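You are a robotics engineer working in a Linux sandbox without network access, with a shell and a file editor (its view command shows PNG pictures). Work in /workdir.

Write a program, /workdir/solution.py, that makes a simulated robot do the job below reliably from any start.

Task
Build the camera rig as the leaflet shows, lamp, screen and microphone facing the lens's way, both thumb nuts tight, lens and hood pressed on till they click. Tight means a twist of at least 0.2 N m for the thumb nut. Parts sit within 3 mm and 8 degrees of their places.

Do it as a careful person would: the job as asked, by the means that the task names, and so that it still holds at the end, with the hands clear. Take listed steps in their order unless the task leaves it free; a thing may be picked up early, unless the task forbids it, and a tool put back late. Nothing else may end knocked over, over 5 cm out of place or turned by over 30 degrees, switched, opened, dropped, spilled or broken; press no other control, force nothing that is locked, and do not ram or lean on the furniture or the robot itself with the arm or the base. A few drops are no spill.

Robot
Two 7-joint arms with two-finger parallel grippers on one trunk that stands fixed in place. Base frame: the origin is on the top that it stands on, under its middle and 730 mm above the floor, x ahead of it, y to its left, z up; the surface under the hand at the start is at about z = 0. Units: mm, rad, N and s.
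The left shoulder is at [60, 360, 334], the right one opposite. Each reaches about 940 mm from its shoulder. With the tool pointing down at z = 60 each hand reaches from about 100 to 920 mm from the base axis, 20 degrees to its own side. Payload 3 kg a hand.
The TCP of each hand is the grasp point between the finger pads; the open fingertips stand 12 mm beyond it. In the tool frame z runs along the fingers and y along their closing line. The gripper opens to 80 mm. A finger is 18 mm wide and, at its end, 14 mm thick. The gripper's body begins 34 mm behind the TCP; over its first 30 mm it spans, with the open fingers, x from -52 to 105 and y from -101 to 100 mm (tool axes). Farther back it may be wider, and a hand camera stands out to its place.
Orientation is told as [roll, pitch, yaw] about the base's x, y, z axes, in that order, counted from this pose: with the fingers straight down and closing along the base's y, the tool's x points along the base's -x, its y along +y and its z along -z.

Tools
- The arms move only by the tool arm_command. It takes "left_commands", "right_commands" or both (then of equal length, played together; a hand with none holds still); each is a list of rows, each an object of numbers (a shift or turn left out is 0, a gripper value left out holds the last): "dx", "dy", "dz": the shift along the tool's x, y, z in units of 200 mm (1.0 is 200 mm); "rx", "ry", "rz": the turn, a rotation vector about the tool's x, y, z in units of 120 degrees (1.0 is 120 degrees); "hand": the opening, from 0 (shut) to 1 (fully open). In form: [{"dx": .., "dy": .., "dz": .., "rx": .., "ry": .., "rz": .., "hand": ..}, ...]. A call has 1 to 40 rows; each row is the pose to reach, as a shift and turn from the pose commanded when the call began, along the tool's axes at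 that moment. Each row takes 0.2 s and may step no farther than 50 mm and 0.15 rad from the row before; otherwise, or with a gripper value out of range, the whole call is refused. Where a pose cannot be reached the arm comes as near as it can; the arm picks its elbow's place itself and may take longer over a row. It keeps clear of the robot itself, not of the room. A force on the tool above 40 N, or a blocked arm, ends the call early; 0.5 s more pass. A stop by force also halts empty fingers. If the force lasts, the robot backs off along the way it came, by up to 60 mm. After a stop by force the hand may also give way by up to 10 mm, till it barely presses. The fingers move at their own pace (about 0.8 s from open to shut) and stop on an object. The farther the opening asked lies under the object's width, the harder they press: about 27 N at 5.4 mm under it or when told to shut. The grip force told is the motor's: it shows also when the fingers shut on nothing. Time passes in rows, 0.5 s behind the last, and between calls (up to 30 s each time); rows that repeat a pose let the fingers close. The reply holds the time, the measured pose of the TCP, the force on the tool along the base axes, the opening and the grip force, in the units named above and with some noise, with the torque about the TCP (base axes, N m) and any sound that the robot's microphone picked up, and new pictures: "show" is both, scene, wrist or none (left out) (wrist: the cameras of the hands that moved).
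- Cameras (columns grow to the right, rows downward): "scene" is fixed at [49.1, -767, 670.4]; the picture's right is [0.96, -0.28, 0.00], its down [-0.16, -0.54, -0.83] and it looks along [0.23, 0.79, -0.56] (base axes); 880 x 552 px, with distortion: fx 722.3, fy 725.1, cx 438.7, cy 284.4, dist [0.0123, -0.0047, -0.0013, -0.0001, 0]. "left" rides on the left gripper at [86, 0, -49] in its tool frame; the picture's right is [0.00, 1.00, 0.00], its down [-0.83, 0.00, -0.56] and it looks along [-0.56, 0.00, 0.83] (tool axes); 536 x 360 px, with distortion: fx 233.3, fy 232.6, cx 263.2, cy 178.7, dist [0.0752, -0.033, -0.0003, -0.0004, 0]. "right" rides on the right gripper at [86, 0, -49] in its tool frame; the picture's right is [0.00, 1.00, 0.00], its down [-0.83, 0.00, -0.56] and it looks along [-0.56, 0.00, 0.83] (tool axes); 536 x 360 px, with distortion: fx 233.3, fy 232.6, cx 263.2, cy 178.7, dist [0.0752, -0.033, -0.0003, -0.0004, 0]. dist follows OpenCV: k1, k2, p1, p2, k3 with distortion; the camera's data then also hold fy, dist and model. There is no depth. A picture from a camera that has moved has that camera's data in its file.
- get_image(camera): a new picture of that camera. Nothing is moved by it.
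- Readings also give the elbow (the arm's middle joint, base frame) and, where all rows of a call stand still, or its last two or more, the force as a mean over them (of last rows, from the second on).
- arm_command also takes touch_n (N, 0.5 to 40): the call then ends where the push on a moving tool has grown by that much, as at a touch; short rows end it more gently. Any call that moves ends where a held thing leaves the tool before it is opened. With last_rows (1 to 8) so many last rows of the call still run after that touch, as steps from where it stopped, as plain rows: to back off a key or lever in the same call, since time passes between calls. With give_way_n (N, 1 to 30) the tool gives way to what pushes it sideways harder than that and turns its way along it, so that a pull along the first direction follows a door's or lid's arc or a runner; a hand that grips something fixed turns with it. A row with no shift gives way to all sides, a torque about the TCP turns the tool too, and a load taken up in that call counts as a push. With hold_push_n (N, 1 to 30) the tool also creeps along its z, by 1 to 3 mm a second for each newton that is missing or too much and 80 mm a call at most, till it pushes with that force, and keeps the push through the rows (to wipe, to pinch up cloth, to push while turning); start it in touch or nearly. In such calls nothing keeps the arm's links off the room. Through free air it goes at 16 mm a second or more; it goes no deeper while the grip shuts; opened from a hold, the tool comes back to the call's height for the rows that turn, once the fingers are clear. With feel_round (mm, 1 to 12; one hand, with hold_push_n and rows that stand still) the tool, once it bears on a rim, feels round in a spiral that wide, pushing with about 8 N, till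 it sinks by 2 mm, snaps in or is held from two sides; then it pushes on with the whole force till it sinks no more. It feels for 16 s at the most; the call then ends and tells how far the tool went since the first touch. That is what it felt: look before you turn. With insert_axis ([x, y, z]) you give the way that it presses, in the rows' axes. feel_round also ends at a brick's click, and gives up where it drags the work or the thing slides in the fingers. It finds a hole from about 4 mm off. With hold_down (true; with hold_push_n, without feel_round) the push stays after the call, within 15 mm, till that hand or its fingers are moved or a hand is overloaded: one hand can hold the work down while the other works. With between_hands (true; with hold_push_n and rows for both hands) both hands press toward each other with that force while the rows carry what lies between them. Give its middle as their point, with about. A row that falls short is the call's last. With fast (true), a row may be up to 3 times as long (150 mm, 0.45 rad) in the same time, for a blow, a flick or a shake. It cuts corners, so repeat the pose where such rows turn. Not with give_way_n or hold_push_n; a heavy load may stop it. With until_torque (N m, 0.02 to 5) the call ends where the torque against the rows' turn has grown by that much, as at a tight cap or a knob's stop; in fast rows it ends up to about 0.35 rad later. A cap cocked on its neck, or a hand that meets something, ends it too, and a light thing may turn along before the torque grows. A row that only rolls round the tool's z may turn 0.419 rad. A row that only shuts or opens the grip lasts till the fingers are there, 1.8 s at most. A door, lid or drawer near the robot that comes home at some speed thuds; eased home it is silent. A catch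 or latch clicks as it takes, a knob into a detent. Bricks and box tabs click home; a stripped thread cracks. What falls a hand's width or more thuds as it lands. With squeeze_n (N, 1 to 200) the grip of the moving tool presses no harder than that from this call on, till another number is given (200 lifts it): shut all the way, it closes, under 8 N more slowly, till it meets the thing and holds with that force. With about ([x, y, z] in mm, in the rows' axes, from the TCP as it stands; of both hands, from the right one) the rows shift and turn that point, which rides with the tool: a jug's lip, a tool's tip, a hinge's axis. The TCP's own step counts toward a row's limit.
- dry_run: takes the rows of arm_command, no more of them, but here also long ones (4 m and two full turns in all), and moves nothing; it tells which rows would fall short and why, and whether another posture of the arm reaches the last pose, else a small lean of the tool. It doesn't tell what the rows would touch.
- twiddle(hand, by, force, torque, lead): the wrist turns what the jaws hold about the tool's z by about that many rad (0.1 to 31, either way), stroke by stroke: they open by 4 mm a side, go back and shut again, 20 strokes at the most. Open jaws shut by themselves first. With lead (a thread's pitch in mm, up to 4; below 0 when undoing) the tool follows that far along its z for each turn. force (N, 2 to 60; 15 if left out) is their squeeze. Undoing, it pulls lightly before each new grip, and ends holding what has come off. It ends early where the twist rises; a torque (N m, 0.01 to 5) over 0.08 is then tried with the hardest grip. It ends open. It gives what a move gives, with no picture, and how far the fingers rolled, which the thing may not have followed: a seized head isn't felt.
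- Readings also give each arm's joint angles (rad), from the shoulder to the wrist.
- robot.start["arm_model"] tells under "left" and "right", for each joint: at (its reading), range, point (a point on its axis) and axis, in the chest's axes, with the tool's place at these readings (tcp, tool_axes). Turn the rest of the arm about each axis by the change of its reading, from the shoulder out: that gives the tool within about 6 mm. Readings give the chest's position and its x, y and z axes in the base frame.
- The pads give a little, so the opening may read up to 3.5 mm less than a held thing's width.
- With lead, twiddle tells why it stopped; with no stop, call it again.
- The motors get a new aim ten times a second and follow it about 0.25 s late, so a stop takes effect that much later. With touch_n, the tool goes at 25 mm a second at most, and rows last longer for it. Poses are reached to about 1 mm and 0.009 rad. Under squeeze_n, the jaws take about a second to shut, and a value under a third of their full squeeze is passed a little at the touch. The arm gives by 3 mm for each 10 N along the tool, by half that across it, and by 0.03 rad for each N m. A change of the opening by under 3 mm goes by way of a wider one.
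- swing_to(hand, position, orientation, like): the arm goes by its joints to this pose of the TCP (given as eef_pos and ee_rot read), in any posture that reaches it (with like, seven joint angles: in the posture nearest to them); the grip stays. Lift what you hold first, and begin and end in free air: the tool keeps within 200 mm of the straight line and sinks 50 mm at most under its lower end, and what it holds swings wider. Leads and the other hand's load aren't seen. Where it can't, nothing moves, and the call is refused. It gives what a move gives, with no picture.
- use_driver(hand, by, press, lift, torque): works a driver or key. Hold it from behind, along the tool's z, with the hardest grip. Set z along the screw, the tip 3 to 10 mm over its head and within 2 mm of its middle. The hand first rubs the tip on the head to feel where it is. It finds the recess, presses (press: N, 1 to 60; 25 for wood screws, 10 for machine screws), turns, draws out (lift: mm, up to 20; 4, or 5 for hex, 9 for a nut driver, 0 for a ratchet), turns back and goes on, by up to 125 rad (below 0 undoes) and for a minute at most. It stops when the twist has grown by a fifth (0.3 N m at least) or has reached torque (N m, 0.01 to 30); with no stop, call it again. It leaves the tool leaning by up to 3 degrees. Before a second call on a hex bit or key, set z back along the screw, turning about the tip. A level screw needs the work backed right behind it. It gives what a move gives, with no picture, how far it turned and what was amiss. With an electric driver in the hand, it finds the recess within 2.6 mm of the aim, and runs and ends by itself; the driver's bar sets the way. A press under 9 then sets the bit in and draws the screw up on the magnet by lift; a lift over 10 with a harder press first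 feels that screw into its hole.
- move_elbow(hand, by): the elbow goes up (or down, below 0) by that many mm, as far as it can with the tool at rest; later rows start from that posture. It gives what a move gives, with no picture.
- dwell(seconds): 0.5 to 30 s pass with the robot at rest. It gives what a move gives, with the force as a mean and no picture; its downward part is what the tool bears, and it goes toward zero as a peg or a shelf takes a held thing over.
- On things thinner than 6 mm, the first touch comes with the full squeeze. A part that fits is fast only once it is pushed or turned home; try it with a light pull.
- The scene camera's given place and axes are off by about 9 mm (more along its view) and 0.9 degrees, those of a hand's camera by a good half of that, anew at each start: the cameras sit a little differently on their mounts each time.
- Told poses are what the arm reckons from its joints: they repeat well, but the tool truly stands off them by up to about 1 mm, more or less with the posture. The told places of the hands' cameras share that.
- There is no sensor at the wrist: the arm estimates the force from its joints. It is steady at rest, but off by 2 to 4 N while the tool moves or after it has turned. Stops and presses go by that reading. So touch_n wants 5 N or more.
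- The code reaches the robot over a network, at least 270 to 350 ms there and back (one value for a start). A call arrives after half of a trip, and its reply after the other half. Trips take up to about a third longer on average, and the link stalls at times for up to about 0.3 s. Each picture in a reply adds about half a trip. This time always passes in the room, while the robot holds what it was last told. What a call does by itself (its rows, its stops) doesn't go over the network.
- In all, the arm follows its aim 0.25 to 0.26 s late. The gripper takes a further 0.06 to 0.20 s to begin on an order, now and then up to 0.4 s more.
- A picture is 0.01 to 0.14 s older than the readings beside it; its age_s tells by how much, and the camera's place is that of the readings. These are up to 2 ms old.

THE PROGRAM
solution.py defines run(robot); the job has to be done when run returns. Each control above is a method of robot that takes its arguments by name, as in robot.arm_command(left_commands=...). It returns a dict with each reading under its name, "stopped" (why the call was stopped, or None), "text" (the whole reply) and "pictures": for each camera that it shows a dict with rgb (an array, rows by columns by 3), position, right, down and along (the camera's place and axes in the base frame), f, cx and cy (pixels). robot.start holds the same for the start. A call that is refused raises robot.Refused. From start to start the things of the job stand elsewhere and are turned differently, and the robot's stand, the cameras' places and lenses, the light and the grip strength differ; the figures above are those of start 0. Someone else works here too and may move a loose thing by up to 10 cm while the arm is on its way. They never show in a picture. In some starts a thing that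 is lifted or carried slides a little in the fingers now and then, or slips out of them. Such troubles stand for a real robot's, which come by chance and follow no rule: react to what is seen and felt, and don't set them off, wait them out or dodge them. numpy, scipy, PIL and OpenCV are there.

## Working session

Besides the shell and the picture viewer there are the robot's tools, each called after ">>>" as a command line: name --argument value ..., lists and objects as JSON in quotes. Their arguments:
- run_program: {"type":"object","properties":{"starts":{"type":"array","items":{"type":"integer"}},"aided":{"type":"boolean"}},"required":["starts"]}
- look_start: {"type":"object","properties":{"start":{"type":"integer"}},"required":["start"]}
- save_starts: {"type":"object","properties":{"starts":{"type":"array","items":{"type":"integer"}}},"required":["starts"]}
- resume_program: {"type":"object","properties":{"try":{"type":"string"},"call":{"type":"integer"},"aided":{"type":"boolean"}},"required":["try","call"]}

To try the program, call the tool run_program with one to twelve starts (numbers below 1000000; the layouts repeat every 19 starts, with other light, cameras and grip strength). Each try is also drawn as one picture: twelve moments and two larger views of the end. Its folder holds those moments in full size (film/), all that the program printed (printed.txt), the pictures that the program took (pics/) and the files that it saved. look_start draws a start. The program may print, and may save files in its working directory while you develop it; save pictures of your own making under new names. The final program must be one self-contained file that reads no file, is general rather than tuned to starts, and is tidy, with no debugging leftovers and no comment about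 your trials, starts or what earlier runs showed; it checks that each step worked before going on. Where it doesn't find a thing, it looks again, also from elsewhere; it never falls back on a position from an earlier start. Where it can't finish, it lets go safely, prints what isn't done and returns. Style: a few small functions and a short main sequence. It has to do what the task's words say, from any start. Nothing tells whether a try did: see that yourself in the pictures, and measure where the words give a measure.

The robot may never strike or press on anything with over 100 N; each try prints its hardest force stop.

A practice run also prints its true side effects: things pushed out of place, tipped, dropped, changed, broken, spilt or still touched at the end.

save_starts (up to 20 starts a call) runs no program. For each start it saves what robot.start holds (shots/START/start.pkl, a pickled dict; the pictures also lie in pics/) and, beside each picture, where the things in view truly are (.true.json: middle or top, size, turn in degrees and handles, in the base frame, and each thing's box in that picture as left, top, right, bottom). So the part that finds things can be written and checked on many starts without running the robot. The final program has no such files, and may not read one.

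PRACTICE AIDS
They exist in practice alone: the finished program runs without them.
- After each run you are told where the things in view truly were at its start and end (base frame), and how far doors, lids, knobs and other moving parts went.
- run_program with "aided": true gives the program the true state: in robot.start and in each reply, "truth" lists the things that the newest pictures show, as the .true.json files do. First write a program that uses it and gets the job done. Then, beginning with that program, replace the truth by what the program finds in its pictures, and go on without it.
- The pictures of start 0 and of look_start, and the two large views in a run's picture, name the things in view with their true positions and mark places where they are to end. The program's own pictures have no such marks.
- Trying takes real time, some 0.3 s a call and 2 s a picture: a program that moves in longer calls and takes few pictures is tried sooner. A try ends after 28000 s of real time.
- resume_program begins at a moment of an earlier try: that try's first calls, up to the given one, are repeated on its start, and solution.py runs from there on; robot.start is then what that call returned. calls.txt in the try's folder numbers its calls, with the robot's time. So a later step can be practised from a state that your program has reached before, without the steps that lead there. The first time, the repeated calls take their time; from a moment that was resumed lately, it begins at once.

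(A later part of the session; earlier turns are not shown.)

```bash
cd /workdir/dev; cat h_find.py i_bench.py
```

```text
from f_parts import *
# ---------------------------------------------------------------- finding the parts

CELL = 4.0


def some(rows, count):
    return rows[RNG.permutation(len(rows))[:count]]


def upper_skin(shape, pose):
    return shape.skin[(shape.skin[:, 6] != UNSURE[1]) & (shape.skin[:, 3:6] @ pose[2, :3] > -0.3)]


def unexplained(view, things):
    """Which pixels of a view show none of the things."""
    mask = view.mask.astype(np.uint8)
    for thing in things:
        for solid in thing.shape.solids:
            c = apply(inv(view.camera) @ thing.pose, solid.hull)
            if c[:, 2].min() > 5:
                cv2.fillConvexPoly(mask, cv2.convexHull(np.rint(view.pixels(c)).astype(np.int32)), 0)
    return mask > 0


class Cells:
    """The space over a stretch of the table, as columns of small cubes."""

    def __init__(self, low, high):
        self.ground = grid(*[np.arange(a, b, CELL) for a, b in zip(low[:2], high)], (0,))
        self.heights = np.arange(low[2], high[2], CELL)
        self.size = np.array([len(np.arange(a, b, CELL)) for a, b in zip(low, high)])

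    def seen_in(self, view):
        """Batches of the columns that a view shows, with the pixels of their cubes."""
        near = np.flatnonzero(view.mask[view.index(view.project(self.ground[:, None] + np.outer(self.heights[::8], Z)))].any(1))
        for columns in np.array_split(near, 1 + len(near) // 1500):
            yield columns, view.index(view.project(self.ground[columns, None] + np.outer(self.heights, Z)))


class Votes(Cells):
    """For each cube the share (0 to 255) of the views that show each colour there."""

    def __init__(self, views, known, low, high):
        super().__init__((*low, 0), (*high, 95))
        self.count = np.zeros((len(self.ground), len(self.heights)), np.uint8)
        total = np.zeros((*self.count.shape, len(COLOURS)), np.uint16)
        for view in views:
            mask, tone = unexplained(view, known), view.tones.astype(np.float32)
            looks = np.stack([((likeness(tone, tones(0.85 * colour)) if k else view.bare) * mask * 255).astype(np.uint8) for k, colour in enumerate(COLOURS)], -1)
            for columns, at in self.seen_in(view):
                total[columns] += looks[at]
                self.count[columns] += mask[at]
        self.planes = np.empty(total.shape[::-1], np.uint8)
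        for k, plane in enumerate(self.planes):
            plane[:] = (total[..., k] / (self.count + np.float32(0.5))).T

    def poses(self, shape, rest, yaws, others, most=900):
        """The poses that the votes favour: the shape's colours within it, the bare table round it."""
        low = lambda rows: rows[rows[:, 2] < self.heights[-1]]
        skin = upper_skin(shape, rest)
        skin = some(low(np.c_[apply(rest, skin[:, :3] - 1.5 * skin[:, 3:6]), skin[:, 6]]), 50)
        edges = apply(rest, shape.main_edges[shape.main_edges[:, 13] == 0, :3])
        edges = some(low(edges[edges[:, 2] > 3]), 40)
        ways, outline = shape.solids[0].ring(16, 6), apply(rest, shape.points)
        rim = outline[(outline @ ways.T).argmax(0)] + 9 * ways
        rim[:, 2] = outline[:, 2].mean()
        samples = np.vstack([skin, np.c_[np.vstack([edges, rim]), np.zeros(len(edges) + len(rim))]])
        weights = np.concatenate([np.full(len(rows), weight / len(rows), np.float32) for rows, weight in ((skin, 1), (edges, -1), (rim, 0.5))])
        middle = int(np.clip(apply(rest, shape.centre)[2] / CELL, 1, 4))
        busy = ((self.planes[0, middle] < 150) & (self.count[:, middle] > 0)).reshape(self.size[:2])
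        columns = np.flatnonzero(ndimage.binary_dilation(busy, iterations=3) | ~busy.any())
        for other in others:
            columns = columns[other.shape.depth(apply(inv(other.pose), self.ground[columns] + 8 * Z)) > 5]
        strides = np.array([self.size[1], 1, self.size[0] * self.size[1]])
        turns = np.array([turn(Z, yaw) for yaw in yaws])
        offsets = np.rint(apply(turns, samples[:, :3]) / CELL).astype(int) @ strides + samples[:, 3].astype(int) * self.size.prod()
        score = lambda rows: np.array([weights @ self.planes.take(row[:, None] + columns, mode='clip') for row in rows])
        columns = np.sort(columns[np.argsort(-score(offsets[::4]).max(0))[:1500]])
        scores = score(offsets)
        k, column = np.unravel_index(np.argsort(-np.ravel(scores))[:most], (len(yaws), len(columns)))
        return moved(np.array([turn(Z, yaw) @ rest for yaw in yaws])[k], self.ground[columns[column]])


def pose_scores(shape, poses, views, masks):
    """How well edges and colours bear out the shape at each pose."""
    edges, skin = some(shape.main_edges, 70), some(upper_skin(shape, poses[0]), 50)
    expected = tones(shaded(skin[:, 6].astype(int), skin[:, 3:6] @ poses[0, :3, :3].T))
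    sums = np.zeros((4, len(poses)))
    for view, mask in zip(views, masks):
        near = np.flatnonzero(view.mask[view.index(view.project(apply(poses, shape.centre[None])[:, 0]))])
        T, seen = inv(view.camera) @ poses[near], np.where(mask, 1, 0.25) * view.mask
        eye = inv(T)[:, None, :3, 3]
        points, tangent, shown, _ = facing_edges(edges, eye)
        pixels = view.pixels(apply(T, points))
        way, at = unit(view.pixels(apply(T, points + tangent)) - pixels), view.index(pixels)
        slant = view.slant[at]
        agree = slant[..., 0] * (way[..., 0] ** 2 - way[..., 1] ** 2) + 2 * slant[..., 1] * way[..., 0] * way[..., 1]
        sums[:2, near] += [(agree * shown * mask[at]).sum(1), (shown * seen[at]).sum(1)]
        at, shown = view.index(view.pixels(apply(T, skin[:, :3]))), (unit(eye - skin[:, :3]) * skin[:, 3:6]).sum(-1) > 0.15
        like = likeness(view.tones[at], expected) - 0.5 * view.bare[at] * (skin[:, 6] != UNSURE[0])
        sums[2:, near] += [(like * shown * mask[at]).sum(1), (shown * seen[at]).sum(1)]
    return sums[0] / (sums[1] + 10) + 0.6 * sums[2] / (sums[3] + 8)


def colour_match(thing, views, others):
    """How well each colour of a thing is borne out where the views should show it."""
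    skin = thing.shape.skin[thing.shape.skin[:, 6] != UNSURE[1]]
    skin = np.vstack([skin[skin[:, 6] == c][::1 + (skin[:, 6] == c).sum() // 120] for c in np.unique(skin[:, 6])])
    world, normals, colours = apply(thing.pose, skin[:, :3]), skin[:, 3:6] @ thing.pose[:3, :3].T, skin[:, 6].astype(int)
    total, count = np.zeros((2, len(COLOURS)))
    for view in views:
        eye, at = view.camera[:3, 3], view.index(view.project(world))
        t, first, _ = trace([thing, *others], eye, world - eye)
        shown = view.mask[at] & (t > 0.995) & (first == colours) & ((unit(eye - world) * normals).sum(1) > 0.2)
        total += np.bincount(colours, shown * likeness(view.tones[at], tones(shaded(colours, normals))), len(total))
        count += np.bincount(colours, shown, len(total))
    weight = np.minimum(count, 60) ** 0.5
    return (weight * total / (count + 1e-6)).sum() / (weight.sum() + 1e-6)


def showing(views, thing, most=7):
    """The nearest views that have the thing in them."""
    return sorted((v for v in views if v.mask[v.index(v.project(thing.centre))]), key=lambda v: np.linalg.norm(v.camera[:3, 3] - thing.centre))[:most]


def settle(thing, views, others, reaches=(5, 3, 2), most=120, yaws=None):
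    """Fits a roughly placed thing, also turned in ways that look alike, and returns how well it is then borne out."""
    views, others, tried = showing(views, thing), [other for other in others if other is not thing], []
    for thing.local in [thing.pose @ turn(Z, yaw) for yaw in yaws or LOOKALIKES.get(thing.name, (0,))]:
        support = fit([on_table(thing)], views, others, reaches, most)[0]
        tried.append((support + 0.6 * colour_match(thing, views, others), thing.local))
    belief, thing.local = max(tried, key=lambda t: t[0])
    return belief


def find(name, shape, rest, votes, views, others):
    """The likeliest place of a shape that lies as rest puts it: how well it is borne out, and the thing."""
    yaws = [0] if abs(rest[2, 2]) > 0.99 and name in ROUND else span(0, 360, np.clip(250 / shape.radius, 3, 12))[1:]
    poses = votes.poses(shape, rest, yaws, others)
    scores = pose_scores(shape, poses, views, [unexplained(view, others) for view in views])
    best, top = (0.0, None), scores.max()
    for _ in range(7):
        k = scores.argmax()
        if scores[k] < 0.7 * top or best[0] > 1:
            break
        thing = Thing(name, shape, poses[k])
        best = max(best, (settle(thing, views, others), thing), key=lambda b: b[0])
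        scores[np.linalg.norm(poses[:, :3, 3] - poses[k, :3, 3], axis=1) < 6] = -1
    return best


def find_clutter(views, known, low, high):
    """Points of whatever else stands on the table: cells that hardly any view shows as plain ground."""
    cells = Cells((*low, 6), (*high, 130))
    busy, plain = np.zeros((2, len(cells.ground), len(cells.heights)), np.uint8)
    for view in views:
        mask = unexplained(view, known)
        signs = ndimage.binary_erosion(mask, iterations=4) & ~view.plain, mask & view.plain
        for columns, at in cells.seen_in(view):
            busy[columns] += signs[0][at]
            plain[columns] += signs[1][at]
    solid = (busy >= 3 + 4 * plain).reshape(cells.size)
    labels, _ = ndimage.label(solid, np.ones((3, 3, 3)))
    solid &= np.isin(np.arange(labels.max() + 1), labels[..., :4])[labels] & (np.bincount(labels.ravel()) > 40)[labels]
    columns, levels = np.nonzero((solid & ~ndimage.binary_erosion(solid)).reshape(busy.shape))
    return cells.ground[columns] + np.outer(cells.heights[levels], Z)
from g_survey import *
from h_find import *
# ---------------------------------------------------------------- the robot and what it knows of its table

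MAST = Shape(cylinder(55, (0, 40), 'slate'), block((-130, 50), 34, (0, 85), 'slate'), block((-90, -4), 22, (0, 900), 'slate'), step=7).points
# Camera places for the left arm (the right one mirrors them), each with the bearing and dip of the view.
SURVEY = [((400, 430, 400), 15, 45), ((450, 340, 400), 35, 62), ((410, 380, 400), 0, 85), ((270, 300, 400), 0, 88), ((250, 80, 400), -35, 88),
          ((420, -20, 400), -60, 75), ((430, 200, 385), -45, 50), ((400, 60, 370), 0, 40), ((440, -40, 400), 55, 55), ((430, 130, 400), 85, 80)]
NEXT_DOOR = [((440, -560, 400), 0, 45), ((470, -330, 400), -15, 52)]
# Parts that are easily told apart come first, so that they hide their pixels from the search for the others.
SEARCH_ORDER = ('baseplate', 'camera', 'release plate', 'filter', 'memory card', 'bridge bar', 'side grip', 'side grip', 'battery', 'power bank',
                'shock mount', 'thumb nut', 'thumb nut', 'windscreen', 'lens', 'monitor', 'hood', 'lamp', 'microphone')
IN_HOLDER = {name: Shape(*SHAPES[name].solids, holder) for name, holder in HOLDERS.items()}
SURE = 0.8


def camera_at(place, bearing, dip):
    """The tool pose that puts the hand camera at a place, looking along a bearing and down by dip degrees."""
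    return shift(*place) @ turn(Z, bearing) @ turn(Y, dip - 55.8) @ TOOL_DOWN @ shift(*-CAMERA_MOUNT[:3, 3])


class Bench:
    """Both arms, the things of known shape, other clutter and the flat bounds of the room."""

    def __init__(self, robot):
        self.robot, self.arms = robot, [Arm(robot, side) for side in ('left', 'right')]
        self.things, self.bounds = [], np.array([[*Z, 272]])
        self.clutter = self.stands = np.zeros((0, 3))
        self.parked, self.kept_free = {}, np.zeros((0, 4, 4))

    def other(self, arm):
        return self.arms[arm is self.arms[0]]

    def named(self, name):
        return [thing for thing in self.things if thing.name == name]

    def rig(self):
        return [thing for thing in self.things if thing.lineage()[-1].name == 'baseplate']

    def standing(self, without=()):
        """The things that no hand holds."""
        return [thing for thing in self.things if thing.lineage()[-1].parent is None and thing not in without]

    def obstacles(self, arm, without=(), parked=False):
        other = self.other(arm)
        points = np.vstack([MAST, self.clutter, self.stands] + [thing.points() for thing in self.standing(without)])
        return Obstacles(points, self.bounds, self.parked[other] if parked else other.spheres())

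    def look(self, arm, hide_load=False):
        picture = self.robot.get_image(camera=arm.side)['pictures'][arm.side]
        hidden = np.vstack([self.other(arm).spheres(), arm.chain.trunk_balls(), carried(arm.load + [0, 0, 0, 5], arm.pose)[:hide_load * len(arm.load)]])
        snapshot(self, arm, picture, hidden)  # dev
        return View(picture, arm, hidden)

    def go(self, arm, poses):
        """Takes the tool to the first of the poses that it can reach on a clear way; False if there is none."""
        obstacles = self.obstacles(arm)
        postures, costs = arm.postures(np.array(poses), obstacles, arm.shape(), 8)
        return any(arm.travel(q, obstacles) for q in postures[np.isfinite(costs)][:4])

    def park(self, arm):
        home = shift(330, arm.outward * 430, 480) @ TOOL_DOWN
        if np.abs(gap(arm.pose, home)).max() > 10 and not self.go(arm, [home]):
            raise Trouble(f'the {arm.side} arm finds no way to its side')
        self.parked[arm] = arm.spheres()


def take_survey(bench, stray=0):
    """Pictures of the whole table from both hands, from places up to stray mm off the usual ones."""
    views = []
    for arm in bench.arms:
        bench.park(bench.other(arm))
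        mirrored = [((x, arm.outward * y, z), arm.outward * bearing, dip) for (x, y, z), bearing, dip in SURVEY]
        for place, bearing, dip in NEXT_DOOR * (arm.side == 'right') + mirrored:
            if bench.go(arm, [camera_at(place + stray * RNG.uniform((-1, -0.5, 0), (0.3, 0.5, 0.5)), bearing, dip)]):
                views.append(bench.look(arm, hide_load=True))
    bench.park(bench.arms[1])
    return views


def table_area(bench, margin=0):
    """Low and high corner of the stretch of table in front of the leaflet."""
    x, y = bench.named('leaflet')[0].pose[:2, 3]
    return (40, y - 520 - margin), (x + 190, y + 500)


def look_round(bench, point, nearest=270):
    """Pictures of a place from several sides."""
    views = []
    for arm in sorted(bench.arms, key=lambda arm: abs(np.linalg.norm((point - arm.chain.points[0])[:2]) - 480) + 150 * bool(arm.held)):
        if len(views) < 3:
            bench.park(bench.other(arm))
            facing = np.degrees(np.arctan2(*(point - arm.chain.points[0])[1::-1]))
            for bearing, dip in ((-75, 50), (0, 45), (0, 85), (75, 50)):
                sight = (turn(Z, facing + bearing) @ turn(Y, dip))[:3, 0]
                if bench.go(arm, [camera_at(point - (nearest + more) * sight, facing + bearing, dip) for more in (0, 60, 130, 200)]):
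                    views.append(bench.look(arm, hide_load=True))
    return views


def find_part(name, votes, views, others):
    return find(name, IN_HOLDER.get(name, SHAPES[name]), shift(z=5 * (name in HOLDERS)), votes, views, others)


def find_parts(bench, views, enough):
    """Adds the parts that are not yet known. Returns the others: their names and the likeliest things."""
    votes, doubtful = Votes(views, bench.things, *table_area(bench)), []
    wanted = [(name, SURE) for k, name in enumerate(SEARCH_ORDER) if SEARCH_ORDER[:k + 1].count(name) > len(bench.named(name))]
    for k, (name, least) in enumerate(wanted):
        belief, thing = find_part(name, votes, views, bench.things)
        log('found', name, float(belief)) if belief < 0.85 else None  # dev
        if belief > least:
            bench.things.append(thing)
        elif [name for name, _ in wanted[:k + 1]].count(name) <= SEARCH_ORDER.count(name):
            wanted.append((name, enough))
        else:
            doubtful.append((name, thing))
    return doubtful


def map_room(bench, views):
    """Sharpens the camera mounts on the parts, and notes the walls and the clutter."""
    parts = [thing for thing in bench.things if thing.name in SHAPES]
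    fit([on_table(part) for part in parts] + [Leeway(arm.mount, (3, 3, 3, 0.5, 0.5, 0.5)) for arm in bench.arms]
        + [Leeway(view, (0.4, 0.4, 0.4, 0.06, 0.06, 0.06)) for view in views], views, bench.things, (3, 2), 150)
    for arm in bench.arms:
        arm.mount.seat = arm.mount.local
    fit([on_table(leaflet, (4, 4, 0, 0, 0, 0.5)) for leaflet in bench.named('leaflet')], views, bench.things)
    clutter = find_clutter(views, bench.things, *table_area(bench, 220))
    apart = cKDTree(np.vstack([thing.points()[:, :2] for thing in bench.things])).query(clutter[:, :2])[0]
    bench.clutter = clutter[(apart > 22) & (clutter @ bench.bounds[1, :3] - bench.bounds[1, 3] > 140)]
    bench.bounds[0, 3] = 0


def note_walls(bench):
    """Takes the back wall to be right behind the leaflets' stands, and the left wall some way from the first leaflet."""
    feet = np.array([shift(*leaflet.pose[:2, 3]) @ turn(Z, heading(leaflet.pose)) for leaflet in bench.named('leaflet')])
    back = max(apply(feet, CHEEKS)[..., 0].max(), (feet[:, 0, 3].min() + 224) * (len(feet) > 1))
    bench.bounds = np.array([bench.bounds[0], [*-X, -back], [*-Y, -feet[0, 1, 3] - 635]])
    bench.stands = apply(feet, CHEEKS).reshape(-1, 3)


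def explore(bench):
    """Looks the table over till the leaflet and all parts are found."""
    for arm in bench.arms:
        arm.move(moved(arm.pose, Z * max(0, 400 - arm.pose[2, 3])))
    views, doubtful = [], []
    for k, enough in enumerate((SURE, 0.75, 0.7, 0.62, 0.55)):
        places = [thing.centre for _, thing in doubtful if thing]
        views += sum((look_round(bench, place) for place in places), []) if places and k != 3 else take_survey(bench, 25 * k)
        bench.things = bench.things or find_leaflets(calibrate(bench.arms, views), views)
        doubtful = [('leaflet', None)]
        if bench.things:
            note_walls(bench)
            doubtful = find_parts(bench, views, enough)
        if not doubtful:
            map_room(bench, views)
            save(bench, '_explored')  # dev
            return
    raise Stuck('these are nowhere to be seen: ' + ', '.join(name for name, _ in doubtful))
```

```bash
cd /workdir/dev; cat j_plan.py m_main.py
```

```text
from i_bench import *
# ---------------------------------------------------------------- choosing how to hold a part

TILTS = span(-60, 60, 12)
SPINS = np.array([turn(Z, yaw) for yaw in range(0, 360, 15)])
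BY_X, BY_Y = turn(Z, 90), np.eye(4)
# Pinches: width, lie of the closing line, the pads' middle, its sideways shifts, the level that the tips stay above, awkwardness.
PINCHES = {
    'baseplate': [(18, BY_X, (55, 38, 112), (0,), 14, 0), (18, BY_Y, (55, 38, 112), (0,), 14, 0.3)],
    'release plate': [(70, BY_X, (0, 0, 0), (0, 11, -11), 0, 0), (40, BY_Y, (0, 0, 0), (0, 20, -20), 0, 0), (32, BY_X, (0, 0, 12), (0,), 11.5, 0.3),
                      (10, BY_Y, (0, 0, 12), (0,), 11.5, 0.5)],
    'power bank': [(32, BY_Y, (0, 0, 30), (0, 16, -16), 13, 0), (60, BY_X, (0, 0, 30), (0,), 13, 0)],
    'camera': [(53, BY_Y, (0, -3.5, 51), (0,), 0, 0), (46, BY_Y, (0, 0, 56), (38, -38), 0, 0.8)],
    'memory card': [(2.2, BY_X, (0, 0, 31), (0,), 20, 0)],
    'battery': [(18, BY_X, (0, 0, 40), (0,), 30, 0), (30, BY_Y, (0, 0, 40), (0,), 30, 0)],
    'side grip': [(27.8, BY_Y, (0, 0, 79), (0,), 0, 0)],
    'bridge bar': [(36, BY_Y, (0, 0, 0), (0, 20, -20, 45, -45, 70, -70), -0.5, 0), (12, BY_X, (-24, 0, 8), (0,), 7.5, 1)],
    'thumb nut': [(27, BY_Y, (0, 0, 0), (0,), 3, 0)],
    'lens': [(48, BY_Y, (0, 0, 28), (0,), 8, 0)],
    'hood': [(53.6, BY_Y, (0, 0, 15), (0,), 0, 0)],
    'shock mount': [(24, BY_Y, (0, 0, 13), (0,), 0, 0), (20, BY_X, (0, 0, 13), (0,), 0, 0)],
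    'lamp': [(56, BY_X, (0, 0, 40), (0,), 0, 0), (22, BY_Y, (0, 0, 42), (0, 12, -12), 0, 0.2)],
    'microphone': [(19, BY_X, (0, 0, 25), (0, 22), 0, 0)] + [(width, BY_X @ turn(X, roll), (0, 0, 25.5), (aside,), 0, 1)
                                                              for width, aside in ((19, 22), (17, -24)) for roll in (0, -24, 24)],
    'filter': [(3, BY_Y, (0, 0, 54), (0, 12, -12), 48, 0)],
    'windscreen': [(29.2, BY_Y, (0, 0, 19), (0,), 0, 0)],
    'monitor': [(20, BY_Y, (0, 0, 48), (0, 25, -25), 0, 0)],
}
STRETCH = span(0, 240, 8)
ROOMY = 18.0


class Hold:
    """The tool's pose in a part's frame, the width between the pads and how awkward it is."""

    def __init__(self, pose, width, cost=0.0):
        self.pose, self.width, self.cost = pose, width, cost


def symmetries(name):
    return SPINS[::1 if name in ROUND else 24 if name in ONE_WAY else 12]


def loose_parts(bench, but=None):
    """The parts that stand on the table by themselves and may be set aside."""
    return [thing for thing in bench.things if thing.name in PINCHES and thing.name not in ('baseplate', *HOLDERS) and thing.parent is None and thing is not but]


def holds(part, tilts=TILTS):
    """Ways to hold a part that stands upright."""
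    found = []
    for width, lie, middle, shifts, level, cost in PINCHES[part.name]:
        for aside, flip, tilt in itertools.product(shifts, (0, 180)[:1 + (part.name in ONE_WAY)], tilts):
            lift = max(0, level + 1.5 + 9 * np.abs(turn(Y, tilt)[0, :3]).sum() - middle[2])
            pose = shift(*middle) @ lie @ shift(aside, 0, lift) @ turn(Z, flip) @ turn(Y, tilt) @ TOOL_DOWN @ shift(z=-3)
            body = carried(HAND_BALLS, pose)
            if (np.minimum(part.shape.depth(body[:, :3]), body[:, 2] - 1.7) - body[:, 3]).min() > 1:
                found.append(Hold(pose, width, cost + abs(tilt) / 100 + 0.1 * (tilt < 0) + abs(aside) / 50))
    return found


def cover(shape):
    """Small spheres all over a shape."""
    points = shape.points[np.unique(np.rint(shape.points / 7), axis=0, return_index=True)[1]]
    return np.c_[points, np.full(len(points), 1.0)]


def clearance(obstacles, poses, opening):
    """Room round the hand at each pose; the fingers may come 2.5 mm closer to things than the body."""
    shape = hand_balls(opening)
    return np.minimum(obstacles.hand_room(poses, shape[:len(HAND_BALLS)]) - 2.5, obstacles.hand_room(poses, shape[len(HAND_BALLS):]))


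def way_out(obstacles, pose, way, length, opening, load=np.zeros((0, 4))):
    """Shifts that lead length mm along way and then up to where hand and load have most room, and the least room on them; None if blocked."""
    offsets = np.outer(np.minimum(STRETCH, length), way) + np.outer(np.maximum(STRETCH - length, 0), Z)
    poses, rooms, best = moved(np.tile(pose, (len(offsets), 1, 1)), offsets), [], (2.0, None)
    for i, out in enumerate(STRETCH >= length):
        if i % 5 == 0:
            rooms.extend(clearance(obstacles, poses[i:i + 5], opening))
        room = min(rooms[i], obstacles.hand_room(poses[i:i + 1], load)[0]) if out and len(load) else rooms[i]
        if out and room > best[0] + 1:
            best = room, (np.array([length * way, offsets[i]]), min(rooms[:i + 1]))
        if room < 0.2 or best[0] > ROOMY:
            break
    return best[1]


class Stop:
    """Where a hand picks up or sets down: the hold, the part's pose, the opening, and the ways out when empty and when laden."""

    def __init__(self, hold, part_pose, opening, load, empty, laden):
        self.hold, self.part_pose, self.pose, self.opening, self.load = hold, part_pose, part_pose @ hold.pose, opening, load
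        self.empty, self.laden, self.cost = empty[0], laden[0], hold.cost / 2 + 1.5 / (1 + min(empty[1], laden[1]))
        self.arm = self.postures = None

    def sweep(self):
        """Spheres that cover what the arm and its load pass through."""
        hand, spheres = hand_balls(self.opening), [self.arm.chain.link_balls(self.postures[:1])[1][0] + [0, 0, 0, 4]]
        for way, shape in ((self.empty, hand), (self.laden, np.vstack([hand, self.load]))):
            spheres += [carried(shape, moved(self.pose, share * offset)) for offset in way for share in (0, 0.33, 0.67, 1)]
        return np.vstack(spheres)


def reachable(arm, obstacles, stops):
    """Copies of those stops whose ways the arm can follow, with its postures at the stop and at the ends of both ways."""
    shape, poses = HAND_BALLS[::6], np.array([stop.pose for stop in stops])
    q, cost = arm.postures(poses, obstacles, shape, -8)
    postures = [q]
    for ways in np.array([(stop.empty, stop.laden) for stop in stops]).transpose(1, 2, 0, 3):
        end = q
        for offsets in ways:
            end, ok = arm.chain.solve(moved(poses, offsets), end, 7)
            cost[~ok | (arm.chain.slack(end) < 0.05) | (obstacles.arm_room(arm.chain, end, shape) < -8)] = np.inf
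        postures.append(end)
    failures = sum((np.abs(poses - shunned).max(1) < [0.3, 0.3, 0.3, 25]).all(1) for shunned in arm.shunned)
    cost += np.where(failures < 2, 2 * failures, np.inf)
    for k in np.flatnonzero(np.isfinite(cost)):
        stop = copy.copy(stops[k])
        stop.arm, stop.postures, stop.cost = arm, np.array(postures)[:, k], stop.cost + cost[k]
        yield stop


def stops_at(bench, part, poses, options, wider, length, without=(), lifted=True, yaws=(0,)):
    """Stops for the optional holds on a part at any of the poses, turned by any of the yaws about the pinch.

    The fingers open by wider mm, the part leaves by length mm along its own z, and the things without are ignored.
    """
    arms = [part.parent] if part.parent in bench.arms else bench.arms
    obstacles, spheres, stops = bench.obstacles(arms[0], [part, *without], parked=True), cover(SHAPES[part.name]), []
    for hold in options:
        opening, load, pivot = min(80, hold.width + wider), carried(spheres, inv(hold.pose)), shift(*hold.pose[:2, 3])
        turned = np.vstack([poses @ pivot @ turn(Z, yaw) @ inv(pivot) for yaw in yaws])
        for part_pose in turned[clearance(obstacles, turned @ hold.pose, opening) > 0.2]:
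            pose = part_pose @ hold.pose
            empty = way_out(obstacles, pose, -pose[:3, 2], 56, opening) or way_out(obstacles, pose, Z, 56, opening)
            laden = way_out(obstacles, pose, part_pose[:3, 2], length, opening, load) if empty and lifted else empty
            if laden:
                stops.append(Stop(hold, part_pose, opening, load, empty, laden))
    return [stop for arm in arms if stops for stop in reachable(arm, bench.obstacles(arm, [part, *without], parked=True), stops)]


def picks_of(bench, part, options, without=()):
    return stops_at(bench, part, part.pose @ symmetries(part.name), options, 14, 24, without)


def askew_picks(bench, part, options, without):
    """Stops where the fingers come down askew round a part, and turn it as they shut."""
    stops = stops_at(bench, part, part.pose @ symmetries(part.name), options, 55, 24, without, yaws=(-45, -25, 25, 45))
    itself, others = Obstacles(part.points(), bench.bounds, None), bench.obstacles(bench.arms[0], [part, *without])
    return [stop for stop in stops if others.hand_room(moved(stop.pose, 6 * Z)[None], stop.load)[0] > 3
            and clearance(itself, np.array([moved(stop.pose, share * stop.empty[0]) for share in (0, 0.2, 0.4)]), stop.opening).min() > 2]


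def places_for(bench, part, step, options, without=()):
    if part.name == 'thumb nut':
        options = [hold for hold in options if hold.pose[2, 2] < -0.998 and abs(hold.pose[0, 3]) < 2]
    return stops_at(bench, part, step.goal(bench) @ symmetries(part.name), options, 7, step.depth + 14, without)


def cheapest(stops):
    return min(stops, key=lambda stop: stop.cost, default=None)


def best_pair(picks, places):
    """The cheapest pick and place that share arm and hold; None if there are none."""
    best = {(stop.arm, stop.hold): stop for stop in sorted(places, key=lambda stop: -stop.cost)}
    pairs = [(pick, best[pick.arm, pick.hold]) for pick in picks if (pick.arm, pick.hold) in best]
    return min(pairs, key=lambda pair: pair[0].cost + pair[1].cost, default=None)


def note_blockers(stops, things):
    """Notes for each stop which of the things are in its way, and adds their number to its cost."""
    for stop in stops:
        spheres = stop.sweep()
        stop.blockers = []
        for thing in things:
            near = spheres[np.linalg.norm(spheres[:, :3] - thing.centre, axis=1) < spheres[:, 3] + thing.shape.radius + 5]
            if len(near) and (thing.shape.depth(apply(inv(thing.pose), near[:, :3])) - near[:, 3]).min() < 4:
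                stop.blockers.append(thing)
        stop.cost += len(stop.blockers)
    return stops


def free_spots(bench, part, count=10):
    """Poses on the table with room all round, away from the rig and its front, best first."""
    leaflet, bases = bench.named('leaflet')[0].pose, np.vstack([bench.named('baseplate')[0].pose[None], bench.kept_free])
    spots = grid(span(180, leaflet[0, 3] + 80, 20), leaflet[1, 3] + span(-330, 370, 20))
    trunks = [apply(shift(*arm.chain.points[0]), 90 * cylinder(90, (0, 1), 'white').ring(90, 10)) for arm in bench.arms]
    points = np.vstack([bench.obstacles(bench.arms[0], [part]).tree.data, *trunks, *apply(bases, SHAPES['baseplate'].points[::9])])
    room = cKDTree(points[:, :2]).query(spots)[0] - np.hypot(*SHAPES[part.name].points[:, :2].T).max()
    x, y, _ = apply(inv(bases[-1]), np.c_[spots, 0 * room]).T
    from_rig = np.hypot(np.maximum(np.abs(x) - 100, 0), np.maximum(np.abs(y + 90) - 150, 0))
    from_trunk = np.min([np.linalg.norm(spots - arm.chain.points[0][:2], axis=1) for arm in bench.arms], 0)
    score = np.where(room > 12, np.minimum(room, 90) + 0.4 * np.minimum(from_rig, 110) + 0.3 * np.minimum(from_trunk, 300), -np.inf)
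    for _ in range(count):
        best = spots[score.argmax()]
        if np.isfinite(score.max()):
            yield shift(*best)
        score[np.linalg.norm(spots - best, axis=1) < 45] = -np.inf
from l_steps import *
# ---------------------------------------------------------------- the job


def look_again(bench, thing):
    """Finds a thing, with all that rides on it, that is no longer where it was: first round that place, then all over the table."""
    group = [other for other in bench.things if thing in other.lineage()]
    shape = Shape(*[solid.placed(inv(thing.pose) @ other.pose) for other in group for solid in other.shape.solids])
    others, place = [other for other in bench.standing() if other not in group], thing.centre * [1, 1, 0]
    for stray in (None, 0, 70):
        views = look_round(bench, place, 240 + shape.radius) if stray is None else take_survey(bench, stray)
        area = (place[:2] - 170 - shape.radius, place[:2] + 170 + shape.radius) if stray is None else table_area(bench)
        belief, found = find(thing.name, shape, shift(z=-thing.shape.points[:, 2].min()), Votes(views, others, *area), views, others)
        log('look again', thing.name, belief, found and found.pose[:3, 3])  # dev
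        if belief > 0.7:
            thing.local = found.pose
            return
    raise Stuck(f'the {thing.name} is nowhere to be seen')


def recover(bench, trouble):
    """Gets the hands out of where they are, and finds what was lost."""
    for arm in bench.arms:
        if arm.held and isinstance(trouble, Lost) and trouble.thing is arm.held:
            arm.held.parent, arm.held.local = None, shift(*arm.held.centre[:2])
            arm.held, arm.load = None, arm.load[:0]
            arm.set_opening(min(80, arm.hold.width + 14))
        arm.back_out()
    if isinstance(trouble, Lost):
        look_again(bench, trouble.thing)


def persist(bench, task, *arguments):
    """Does a task, starting it afresh after any trouble."""
    trouble = None
    for _ in range(10):
        try:
            if trouble:
                recover(bench, trouble)
            return task(bench, *arguments)
        except Stuck:
            raise
        except (Trouble, bench.robot.Refused) as new:
            trouble = new
            print(f'{trouble}; trying again')
            log('!!!!!', trouble)  # dev
    raise Stuck(str(trouble))


def carry_out(bench, step):
    for arm in bench.arms:
        if arm.held and arm.held.name == step.name and places_for(bench, arm.held, step, [arm.hold]):
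            return put_on(bench, arm, step)
        if arm.held:
            put_away(bench, arm)
    part, stop = arrange(bench, step)
    pick(bench, part, stop)
    put_on(bench, stop.arm, step)


def withdraw(bench, arm):
    """Stands down what the hand holds and takes the arm to its side."""
    arm.back_out()
    if arm.held:
        put_away(bench, arm)
    bench.park(arm)


def run(robot):
    bench, to_do = Bench(robot), list(STEPS)
    bench, to_do = begin(bench, to_do, globals())  # dev
    try:
        persist(bench, explore)
        persist(bench, rescue_parts)
        while to_do:
            bench.done = len(STEPS) - len(to_do); save(bench, f'_{bench.done}')  # dev
            persist(bench, carry_out, to_do[0])
            to_do.pop(0)
    except Stuck as trouble:
        print(f'Stopped, because {trouble}. Not fitted: {", ".join(step.name for step in to_do)}.')
    for arm in sorted(bench.arms, key=lambda arm: not arm.held):
        try:
            persist(bench, withdraw, arm)
        except Stuck as trouble:
            print(f'The {arm.side} arm stays where it is, because {trouble}.')
    save(bench, '_end')  # dev
```

```bash
cd /workdir/dev; cat k_hands.py
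```

```text
from j_plan import *
# ---------------------------------------------------------------- the leaflet's steps


class Step:
    """A part, what it goes on, its pose there, and how far it slides on along its own -z."""

    def __init__(self, name, host, seat, depth):
        self.name, self.host, self.seat, self.depth = name, host, seat, depth

    def goal(self, bench):
        return bench.named(self.host)[0].pose @ self.seat


STEPS = [
    Step('release plate', 'baseplate', shift(0, -25, 14), 8),
    Step('power bank', 'baseplate', shift(-45, 36, 14), 12),
    Step('camera', 'release plate', shift(z=12), 9),
    Step('memory card', 'camera', shift(40, 0, 44.3), 20),
    Step('battery', 'camera', shift(-40, 0, 34.3), 30),
    Step('side grip', 'baseplate', shift(-76, -25, 14), 105),
    Step('side grip', 'baseplate', shift(76, -25, 14), 105),
    Step('bridge bar', 'baseplate', shift(0, -25, 105), 14),
    Step('thumb nut', 'baseplate', shift(-76, -25, 113), 6),
    Step('thumb nut', 'baseplate', shift(76, -25, 113), 6),
    Step('lens', 'camera', shift(0, -23, 33.2) @ FORWARD, 7),
    Step('hood', 'lens', shift(z=44), 8),
    Step('shock mount', 'bridge bar', shift(34, 0, 8), 12),
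    Step('lamp', 'bridge bar', shift(-24, 0, 8), 12),
    Step('microphone', 'shock mount', shift(z=22), 12),
    Step('filter', 'lamp', shift(0, -13.2, 8), 32),
    Step('windscreen', 'microphone', shift(0, -13, 25.5) @ FORWARD, 30),
    Step('monitor', 'baseplate', shift(55, 38, 125), 12),
]
TIGHT_SPOTS = ('release plate', 'lens', 'hood', 'windscreen')
CLICKING = ('lens', 'hood')
ON_STUDS = ('shock mount', 'lamp', 'microphone', 'monitor')
PITCH = 1.25
FREE_RUN = 30  # rad that a nut turns freely, well short of its seat

# ---------------------------------------------------------------- picking up and putting on


class Lost(Trouble):
    """A thing is not where it was thought to be."""

    def __init__(self, thing):
        super().__init__(f'the {thing.name} is not where it was')
        self.thing = thing


def enter(bench, stop, laden):
    """Brings the hand to the outer end of its way in to a stop. The stop is shunned till the visit has worked."""
    arm = stop.arm
    bench.park(bench.other(arm))
    arm.shunned.append(stop.pose)
    if not arm.travel(stop.postures[1 + laden], bench.obstacles(arm)):
        raise Trouble(f'the {arm.side} arm finds no clear way')
    arm.way_back = [moved(stop.pose, offset) for offset in (stop.laden if laden else stop.empty)]


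def leave(arm, way):
    arm.shunned.pop()
    arm.way_back = [moved(arm.aim, offset) for offset in way]
    arm.back_out()


def check_grip(arm):
    if not -4.5 < arm.opening - arm.hold.width < 2.5 or arm.opening < 0.3 * arm.hold.width:
        raise Lost(arm.held)


def confirm(bench, part, view):
    """Fits a standing part to a close view; if it fits badly, tries farther off."""
    start, tried = part.local, []
    for spread, reach in ((2.5, 16), (10, 50), (10, 50)):
        part.local = start
        hunt(on_table(part), [part], [view], bench.things, np.array([1, 1, 0, 0, 0, 1.5 * (part.name not in ROUND)]) * spread, reach)
        tried.append((settle(part, [view], bench.things, (4, 2, 2), 400, (0,)) - 0.1 * bool(tried), part.local))
        if tried[0][0] > 0.75:
            break
    belief, part.local = max(tried, key=lambda t: t[0])
    log('close-up', part.name, [round(t[0].item(), 2) for t in tried], gap(start, part.local)[[0, 1, 5]])  # dev
    if belief < 0.55:
        part.local = start
        raise Lost(part)


def check_neighbours(bench, view):
    """Makes sure that the loose parts near the hand stand where they did."""
    for part in bench.things:
        if part.name in SHAPES and part not in bench.rig() and part.parent is None and np.linalg.norm(part.centre - view.tool[:3, 3]) < 220:
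            start = part.local
            support, part.local = fit([on_table(part, (3, 3, 0, 0, 0, 2))], [view], bench.things, (4, 2), 120, unseen=1)[0], start
            if support < 0.25:
                log('neighbour', part.name, support)  # dev
                raise Lost(part)


def pick(bench, part, stop):
    arm, before = stop.arm, part.pose
    log('===== pick', part.name, arm.side, f'w{stop.hold.width} tilt {np.degrees(np.arcsin(stop.hold.pose[2, 0])):.0f} cost {stop.cost:.1f}')  # dev
    arm.set_opening(stop.opening)
    enter(bench, stop, False)
    arm.reach(arm.way_back[0])
    view = bench.look(arm)
    confirm(bench, part, view)
    check_neighbours(bench, view)
    if np.abs(gap(before, part.pose)).max() > 6:
        arm.shunned.pop()
        raise Trouble(f'the {part.name} has moved')
    pose = part.pose @ inv(before) @ stop.pose
    arm.reach(moved(pose, 0.6 * stop.empty[0]), pose, step=5, touch_n=9)
    arm.set_opening(0)
    log('opening', arm.opening, stop.hold.width)  # dev
    if part.shape is IN_HOLDER.get(part.name):
        bench.things.append(Thing('holder', Shape(HOLDERS[part.name]), part.pose))
    part.shape, part.parent = SHAPES[part.name], arm
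    part.local = nudge(gap(arm.pose, pose) * [1, 0, 1, 0, 1, 0]) @ inv(stop.hold.pose)
    arm.held, arm.hold, arm.grip, arm.load = part, stop.hold, part.local, stop.load
    check_grip(arm)
    leave(arm, stop.laden)
    check_grip(arm)


def in_hand(arm):
    """How the held part may differ from its grip, as far as the pads let it."""
    return Leeway(arm.held, (1, 0.15, 0.8, 0.4, 1, 0.4), inv(arm.grip), arm.grip)


def gauge_grip(bench, arm, view):
    """Fits the held part to a view; if it has slid in the fingers, notes the new grip."""
    part, start, tried = arm.held, arm.grip, []
    for spread, reach, doubt in ((0, 0, 0), (2, 18, 0.06), (6, 40, 0.15), (12, 60, 0.15)):
        part.local = arm.grip = start
        if spread:
            hunt(in_hand(arm), [part], [view], bench.things, spread * np.array([1, 0, 1, 0, 1.4, 0]), reach)
            arm.grip = part.local
        belief = fit([in_hand(arm)], [view], bench.things, (4, 2))[0] + 0.6 * colour_match(part, [view], bench.things)
        tried.append((belief - doubt if spread else max(belief, 0.4), arm.grip, part.local))
        if spread and max(t[0] for t in tried) > 0.85:
            break
    _, arm.grip, part.local = max(tried, key=lambda t: t[0])
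    slid = gap(inv(part.local), arm.hold.pose)
    log('grip', [round(float(t[0]), 2) for t in tried], slid[[0, 2, 4]])  # dev
    if np.abs(slid).max() > 3.5:
        arm.hold, arm.load = Hold(inv(part.local), arm.hold.width), carried(cover(part.shape), part.local)
        raise Trouble(f'the {part.name} has slid in the fingers')


def play_of(part):
    """How a fitted part may sit on its host."""
    yaw = 0 if part.name in ROUND else 2 if part.name in ON_STUDS else 0.6
    return Leeway(part, (0.25, 0.25, 0.1, 0.15, 0.15, yaw), anchor=part.seat)


def gauge_rig(bench, views, spread=3, extra=()):
    """Fits the rig, which may be about spread mm off, to close views, together with the extra leeways."""
    base, *fitted = sorted(bench.rig(), key=lambda thing: len(thing.lineage()))
    start = shift(*base.pose[:2, 3]) @ turn(Z, heading(base.pose))
    stand = Leeway(base, (3 + spread, 3 + spread, 0.6, 0.1, 0.1, 1 + spread / 3), anchor=start)
    if spread:
        hunt(stand, bench.rig(), views, bench.things, (spread, spread, 0.5, 0, 0, spread / 3), 20 + 2 * spread)
    mounts = [Leeway(mount, (0.8, 0.8, 0.8, 0.15, 0.15, 0.15), anchor=mount.seat) for mount in {view.mount for view in views}]
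    support = fit([stand, *map(play_of, fitted), *extra, *mounts], views, bench.things, (4, 2, 2))
    log('rig', support.round(2), 'base', stand.strayed().round(1), 'mount', mounts[0].strayed().round(1), *[e.strayed().round(1) for e in extra])  # dev
    if support[:1 + len(fitted)].max() < 0.5:
        for mount in mounts:
            mount.item.local = mount.anchor
        raise Lost(base)


def line_up(bench, arm, host, hover):
    """Brings the held part from the end of its way in to a pose on its host, as the hand camera sees both."""
    part, view = arm.held, bench.look(arm)
    gauge_grip(bench, arm, view)
    grip = in_hand(arm)
    gauge_rig(bench, [view], 3, [grip])
    check_neighbours(bench, view)
    if np.abs(gap(arm.aim, arm.way_back[0])).max() > 1:
        arm.reach(arm.way_back[0])
    for _ in range(3):
        arm.ease_to(host.pose @ hover @ inv(part.local))
        gauge_rig(bench, [bench.look(arm)], 0, [grip])
        off = gap(host.pose @ hover, part.pose)
        log('off', off.round(1))  # dev
        if np.abs(off).max() < 1.5:
            break
    arm.ease_to(host.pose @ hover @ inv(part.local))


def insert(arm, step, goal):
    """Slides the held part home, feeling for the opening if it bears on the rim. True if it is home."""
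    axis, replies = goal[:3, 2], []

    def to_go():
        return gap(goal, arm.held.pose)[2]

    def push(till, stride, force):
        replies.append(arm.move(moved(arm.aim, -axis * (to_go() - till)), step=stride, touch_n=force))
        log('push', f'{till:.0f}', gap(goal, arm.held.pose).round(1), 'TOUCH' * bool(replies[-1]['stopped']), replies[-1].get('heard') or '')  # dev

    push(step.depth - 5, 1, 6)
    if to_go() > step.depth - 3:
        replies.append(arm.follow([arm.aim] * 2, hold_push_n=10, feel_round=3, insert_axis=(-axis @ arm.aim[:3, :3]).tolist()))
        log('felt', gap(goal, arm.held.pose).round(1), replies[-1]['stopped'], replies[-1].get('heard') or '')  # dev
        if to_go() > step.depth - 2.5:
            return False
    if to_go() > 6:
        push(3, 3, 8)
    push(-9, 1, 18 if step.name in CLICKING else 12)
    clicked = any('snap' in str(reply.get('heard')) for reply in replies)
    return clicked or (to_go() < min(step.depth / 2 - 0.5, 4.5) and step.name not in CLICKING)


def wrench(arm, torque):
    """One stroke with the hardest grip; True if it meets that torque. It starts open, so that the wrist's friction is not taken for the nut's."""
    arm.roll(np.clip(arm.q[6] - 0.6, -3, 3), 0.4)
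    arm.roll(0.2, 0.2)
    arm.set_opening(0)
    check_grip(arm)
    stopped = arm.roll(2.4, 0.2, until_torque=torque)['stopped']
    arm.set_opening(arm.hold.width + 12)
    return bool(stopped)


def screw_on(arm, step, goal):
    """Sets the held nut on its rod, runs it down and tightens it. True if it is tight; if not, it is held again."""
    arm.move(moved(arm.aim, -12 * Z), step=1, touch_n=6)
    start, turned, met = arm.aim[:3, 3], 0, 0
    log('on rod', gap(goal, arm.held.pose).round(1))  # dev
    for _ in range(4):
        if turned < FREE_RUN:
            turned += arm.twiddle(by=min(16, FREE_RUN + 3 - turned), lead=PITCH, torque=0.3)['fingers rolled']
            arm.reach(frame(start - (1 + turned * PITCH / (2 * np.pi)) * Z, arm.aim[:3, :3]))
    for _ in range(16 * (turned >= FREE_RUN)):
        met = met + 1 if wrench(arm, 0.25) else 0
        if met == 2:
            wrench(arm, 0.4)
            log('tight after', _)  # dev
            return True
    for _ in range(2 * (turned < FREE_RUN)):
        arm.twiddle(by=-turned / 2 - 3, lead=-PITCH)
    arm.set_opening(0)
    return False


def let_go(arm, stop):
    arm.held, arm.load = None, arm.load[:0]
    arm.set_opening(max(stop.opening, arm.opening))
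    leave(arm, stop.empty)


def put_on(bench, arm, step):
    """Takes the held part to the rig and fits it."""
    part, host = arm.held, bench.named(step.host)[0]
    stop = cheapest(places_for(bench, part, step, [arm.hold]))
    if stop is None:
        raise Trouble(f'the {part.name} cannot be put on as it is held')
    seat = inv(host.pose) @ stop.part_pose
    enter(bench, stop, True)
    for _ in range(3):
        check_grip(arm)
        line_up(bench, arm, host, seat @ shift(z=step.depth + 4))
        save(bench, '_hover')  # dev
        if (screw_on if part.name == 'thumb nut' else insert)(arm, step, host.pose @ seat):
            break
        check_grip(arm)
        if not arm.gets_to(arm.way_back[0], step=3, touch_n=12):
            break
    else:
        raise Trouble(f'the {part.name} does not go on')
    part.parent, part.local, part.seat = host, step.seat, step.seat
    let_go(arm, stop)
    check_seated(bench, part, step, [bench.look(arm)])


def seating(bench, part, step, views):
    """Tries a fitted part at several heights over its seat. Returns how well the best is borne out, and how far it is off the seat."""
    part.local, tried, spins = step.seat, [], part.name not in ROUND
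    gauge_rig(bench, views)
    for share in (0, 0.5, 1):
        part.local = step.seat @ shift(z=share * step.depth)
        loose = Leeway(part, (1, 1, 0.7, 0.5, 0.5, 3 * spins))
        hunt(loose, [part], views, bench.things, (1, 1, 1, 0, 0, 2 * spins))
        tried.append((fit([loose], views, bench.things, (3, 2))[0] + 0.3 * colour_match(part, views, bench.things) - 0.08 * bool(share), part.local))
    belief, part.local = max(tried, key=lambda t: t[0])
    log('seated', part.name, *[f'{t[0]:.2f}' for t in tried], gap(step.seat, part.local).round(1))  # dev
    return belief, gap(step.seat, part.local)


def check_seated(bench, part, step, views):
    """Makes sure that a part sits in its place; if not, it counts as loose again."""
    for _ in range(2):
        belief, off = seating(bench, part, step, views)
        if (belief > 0.42 and np.linalg.norm(off[:3]) < 2.7) or part.name in ('thumb nut', *CLICKING):
            part.local = step.seat @ turn(Z, np.clip(off[5], -5, 5))
            return gauge_rig(bench, views, 0)
        views = views[:1] + look_round(bench, part.centre, 170)
    part.parent, part.local = None, part.pose
    raise Trouble(f'the {part.name} is not home') if belief > 0.42 else Lost(part)


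def put_down(bench, arm, targets):
    """Stands the held part on the table, at the first of the targets (sets of poses) where it can."""
    part = arm.held
    stop = next(filter(None, (cheapest(stops_at(bench, part, poses, [arm.hold], 14, 24)) for poses in targets)), None)
    if stop is None:
        raise Stuck(f'there is no room to put the {part.name} down')
    enter(bench, stop, True)
    check_grip(arm)
    gauge_grip(bench, arm, bench.look(arm))
    pose = stop.part_pose @ inv(part.local)
    arm.reach(arm.way_back[0])
    arm.reach(moved(pose, 6 * Z), step=5, touch_n=9)
    arm.move(moved(pose, -5 * Z), step=1, touch_n=6)
    log('put down', gap(stop.part_pose, part.pose).round(1))  # dev
    part.parent, part.local = None, shift(*part.pose[:2, 3]) @ turn(Z, heading(part.pose))
    let_go(arm, stop)
    confirm(bench, part, bench.look(arm))


def put_away(bench, arm):
    put_down(bench, arm, (spot @ SPINS[::2] for spot in free_spots(bench, arm.held)))
```

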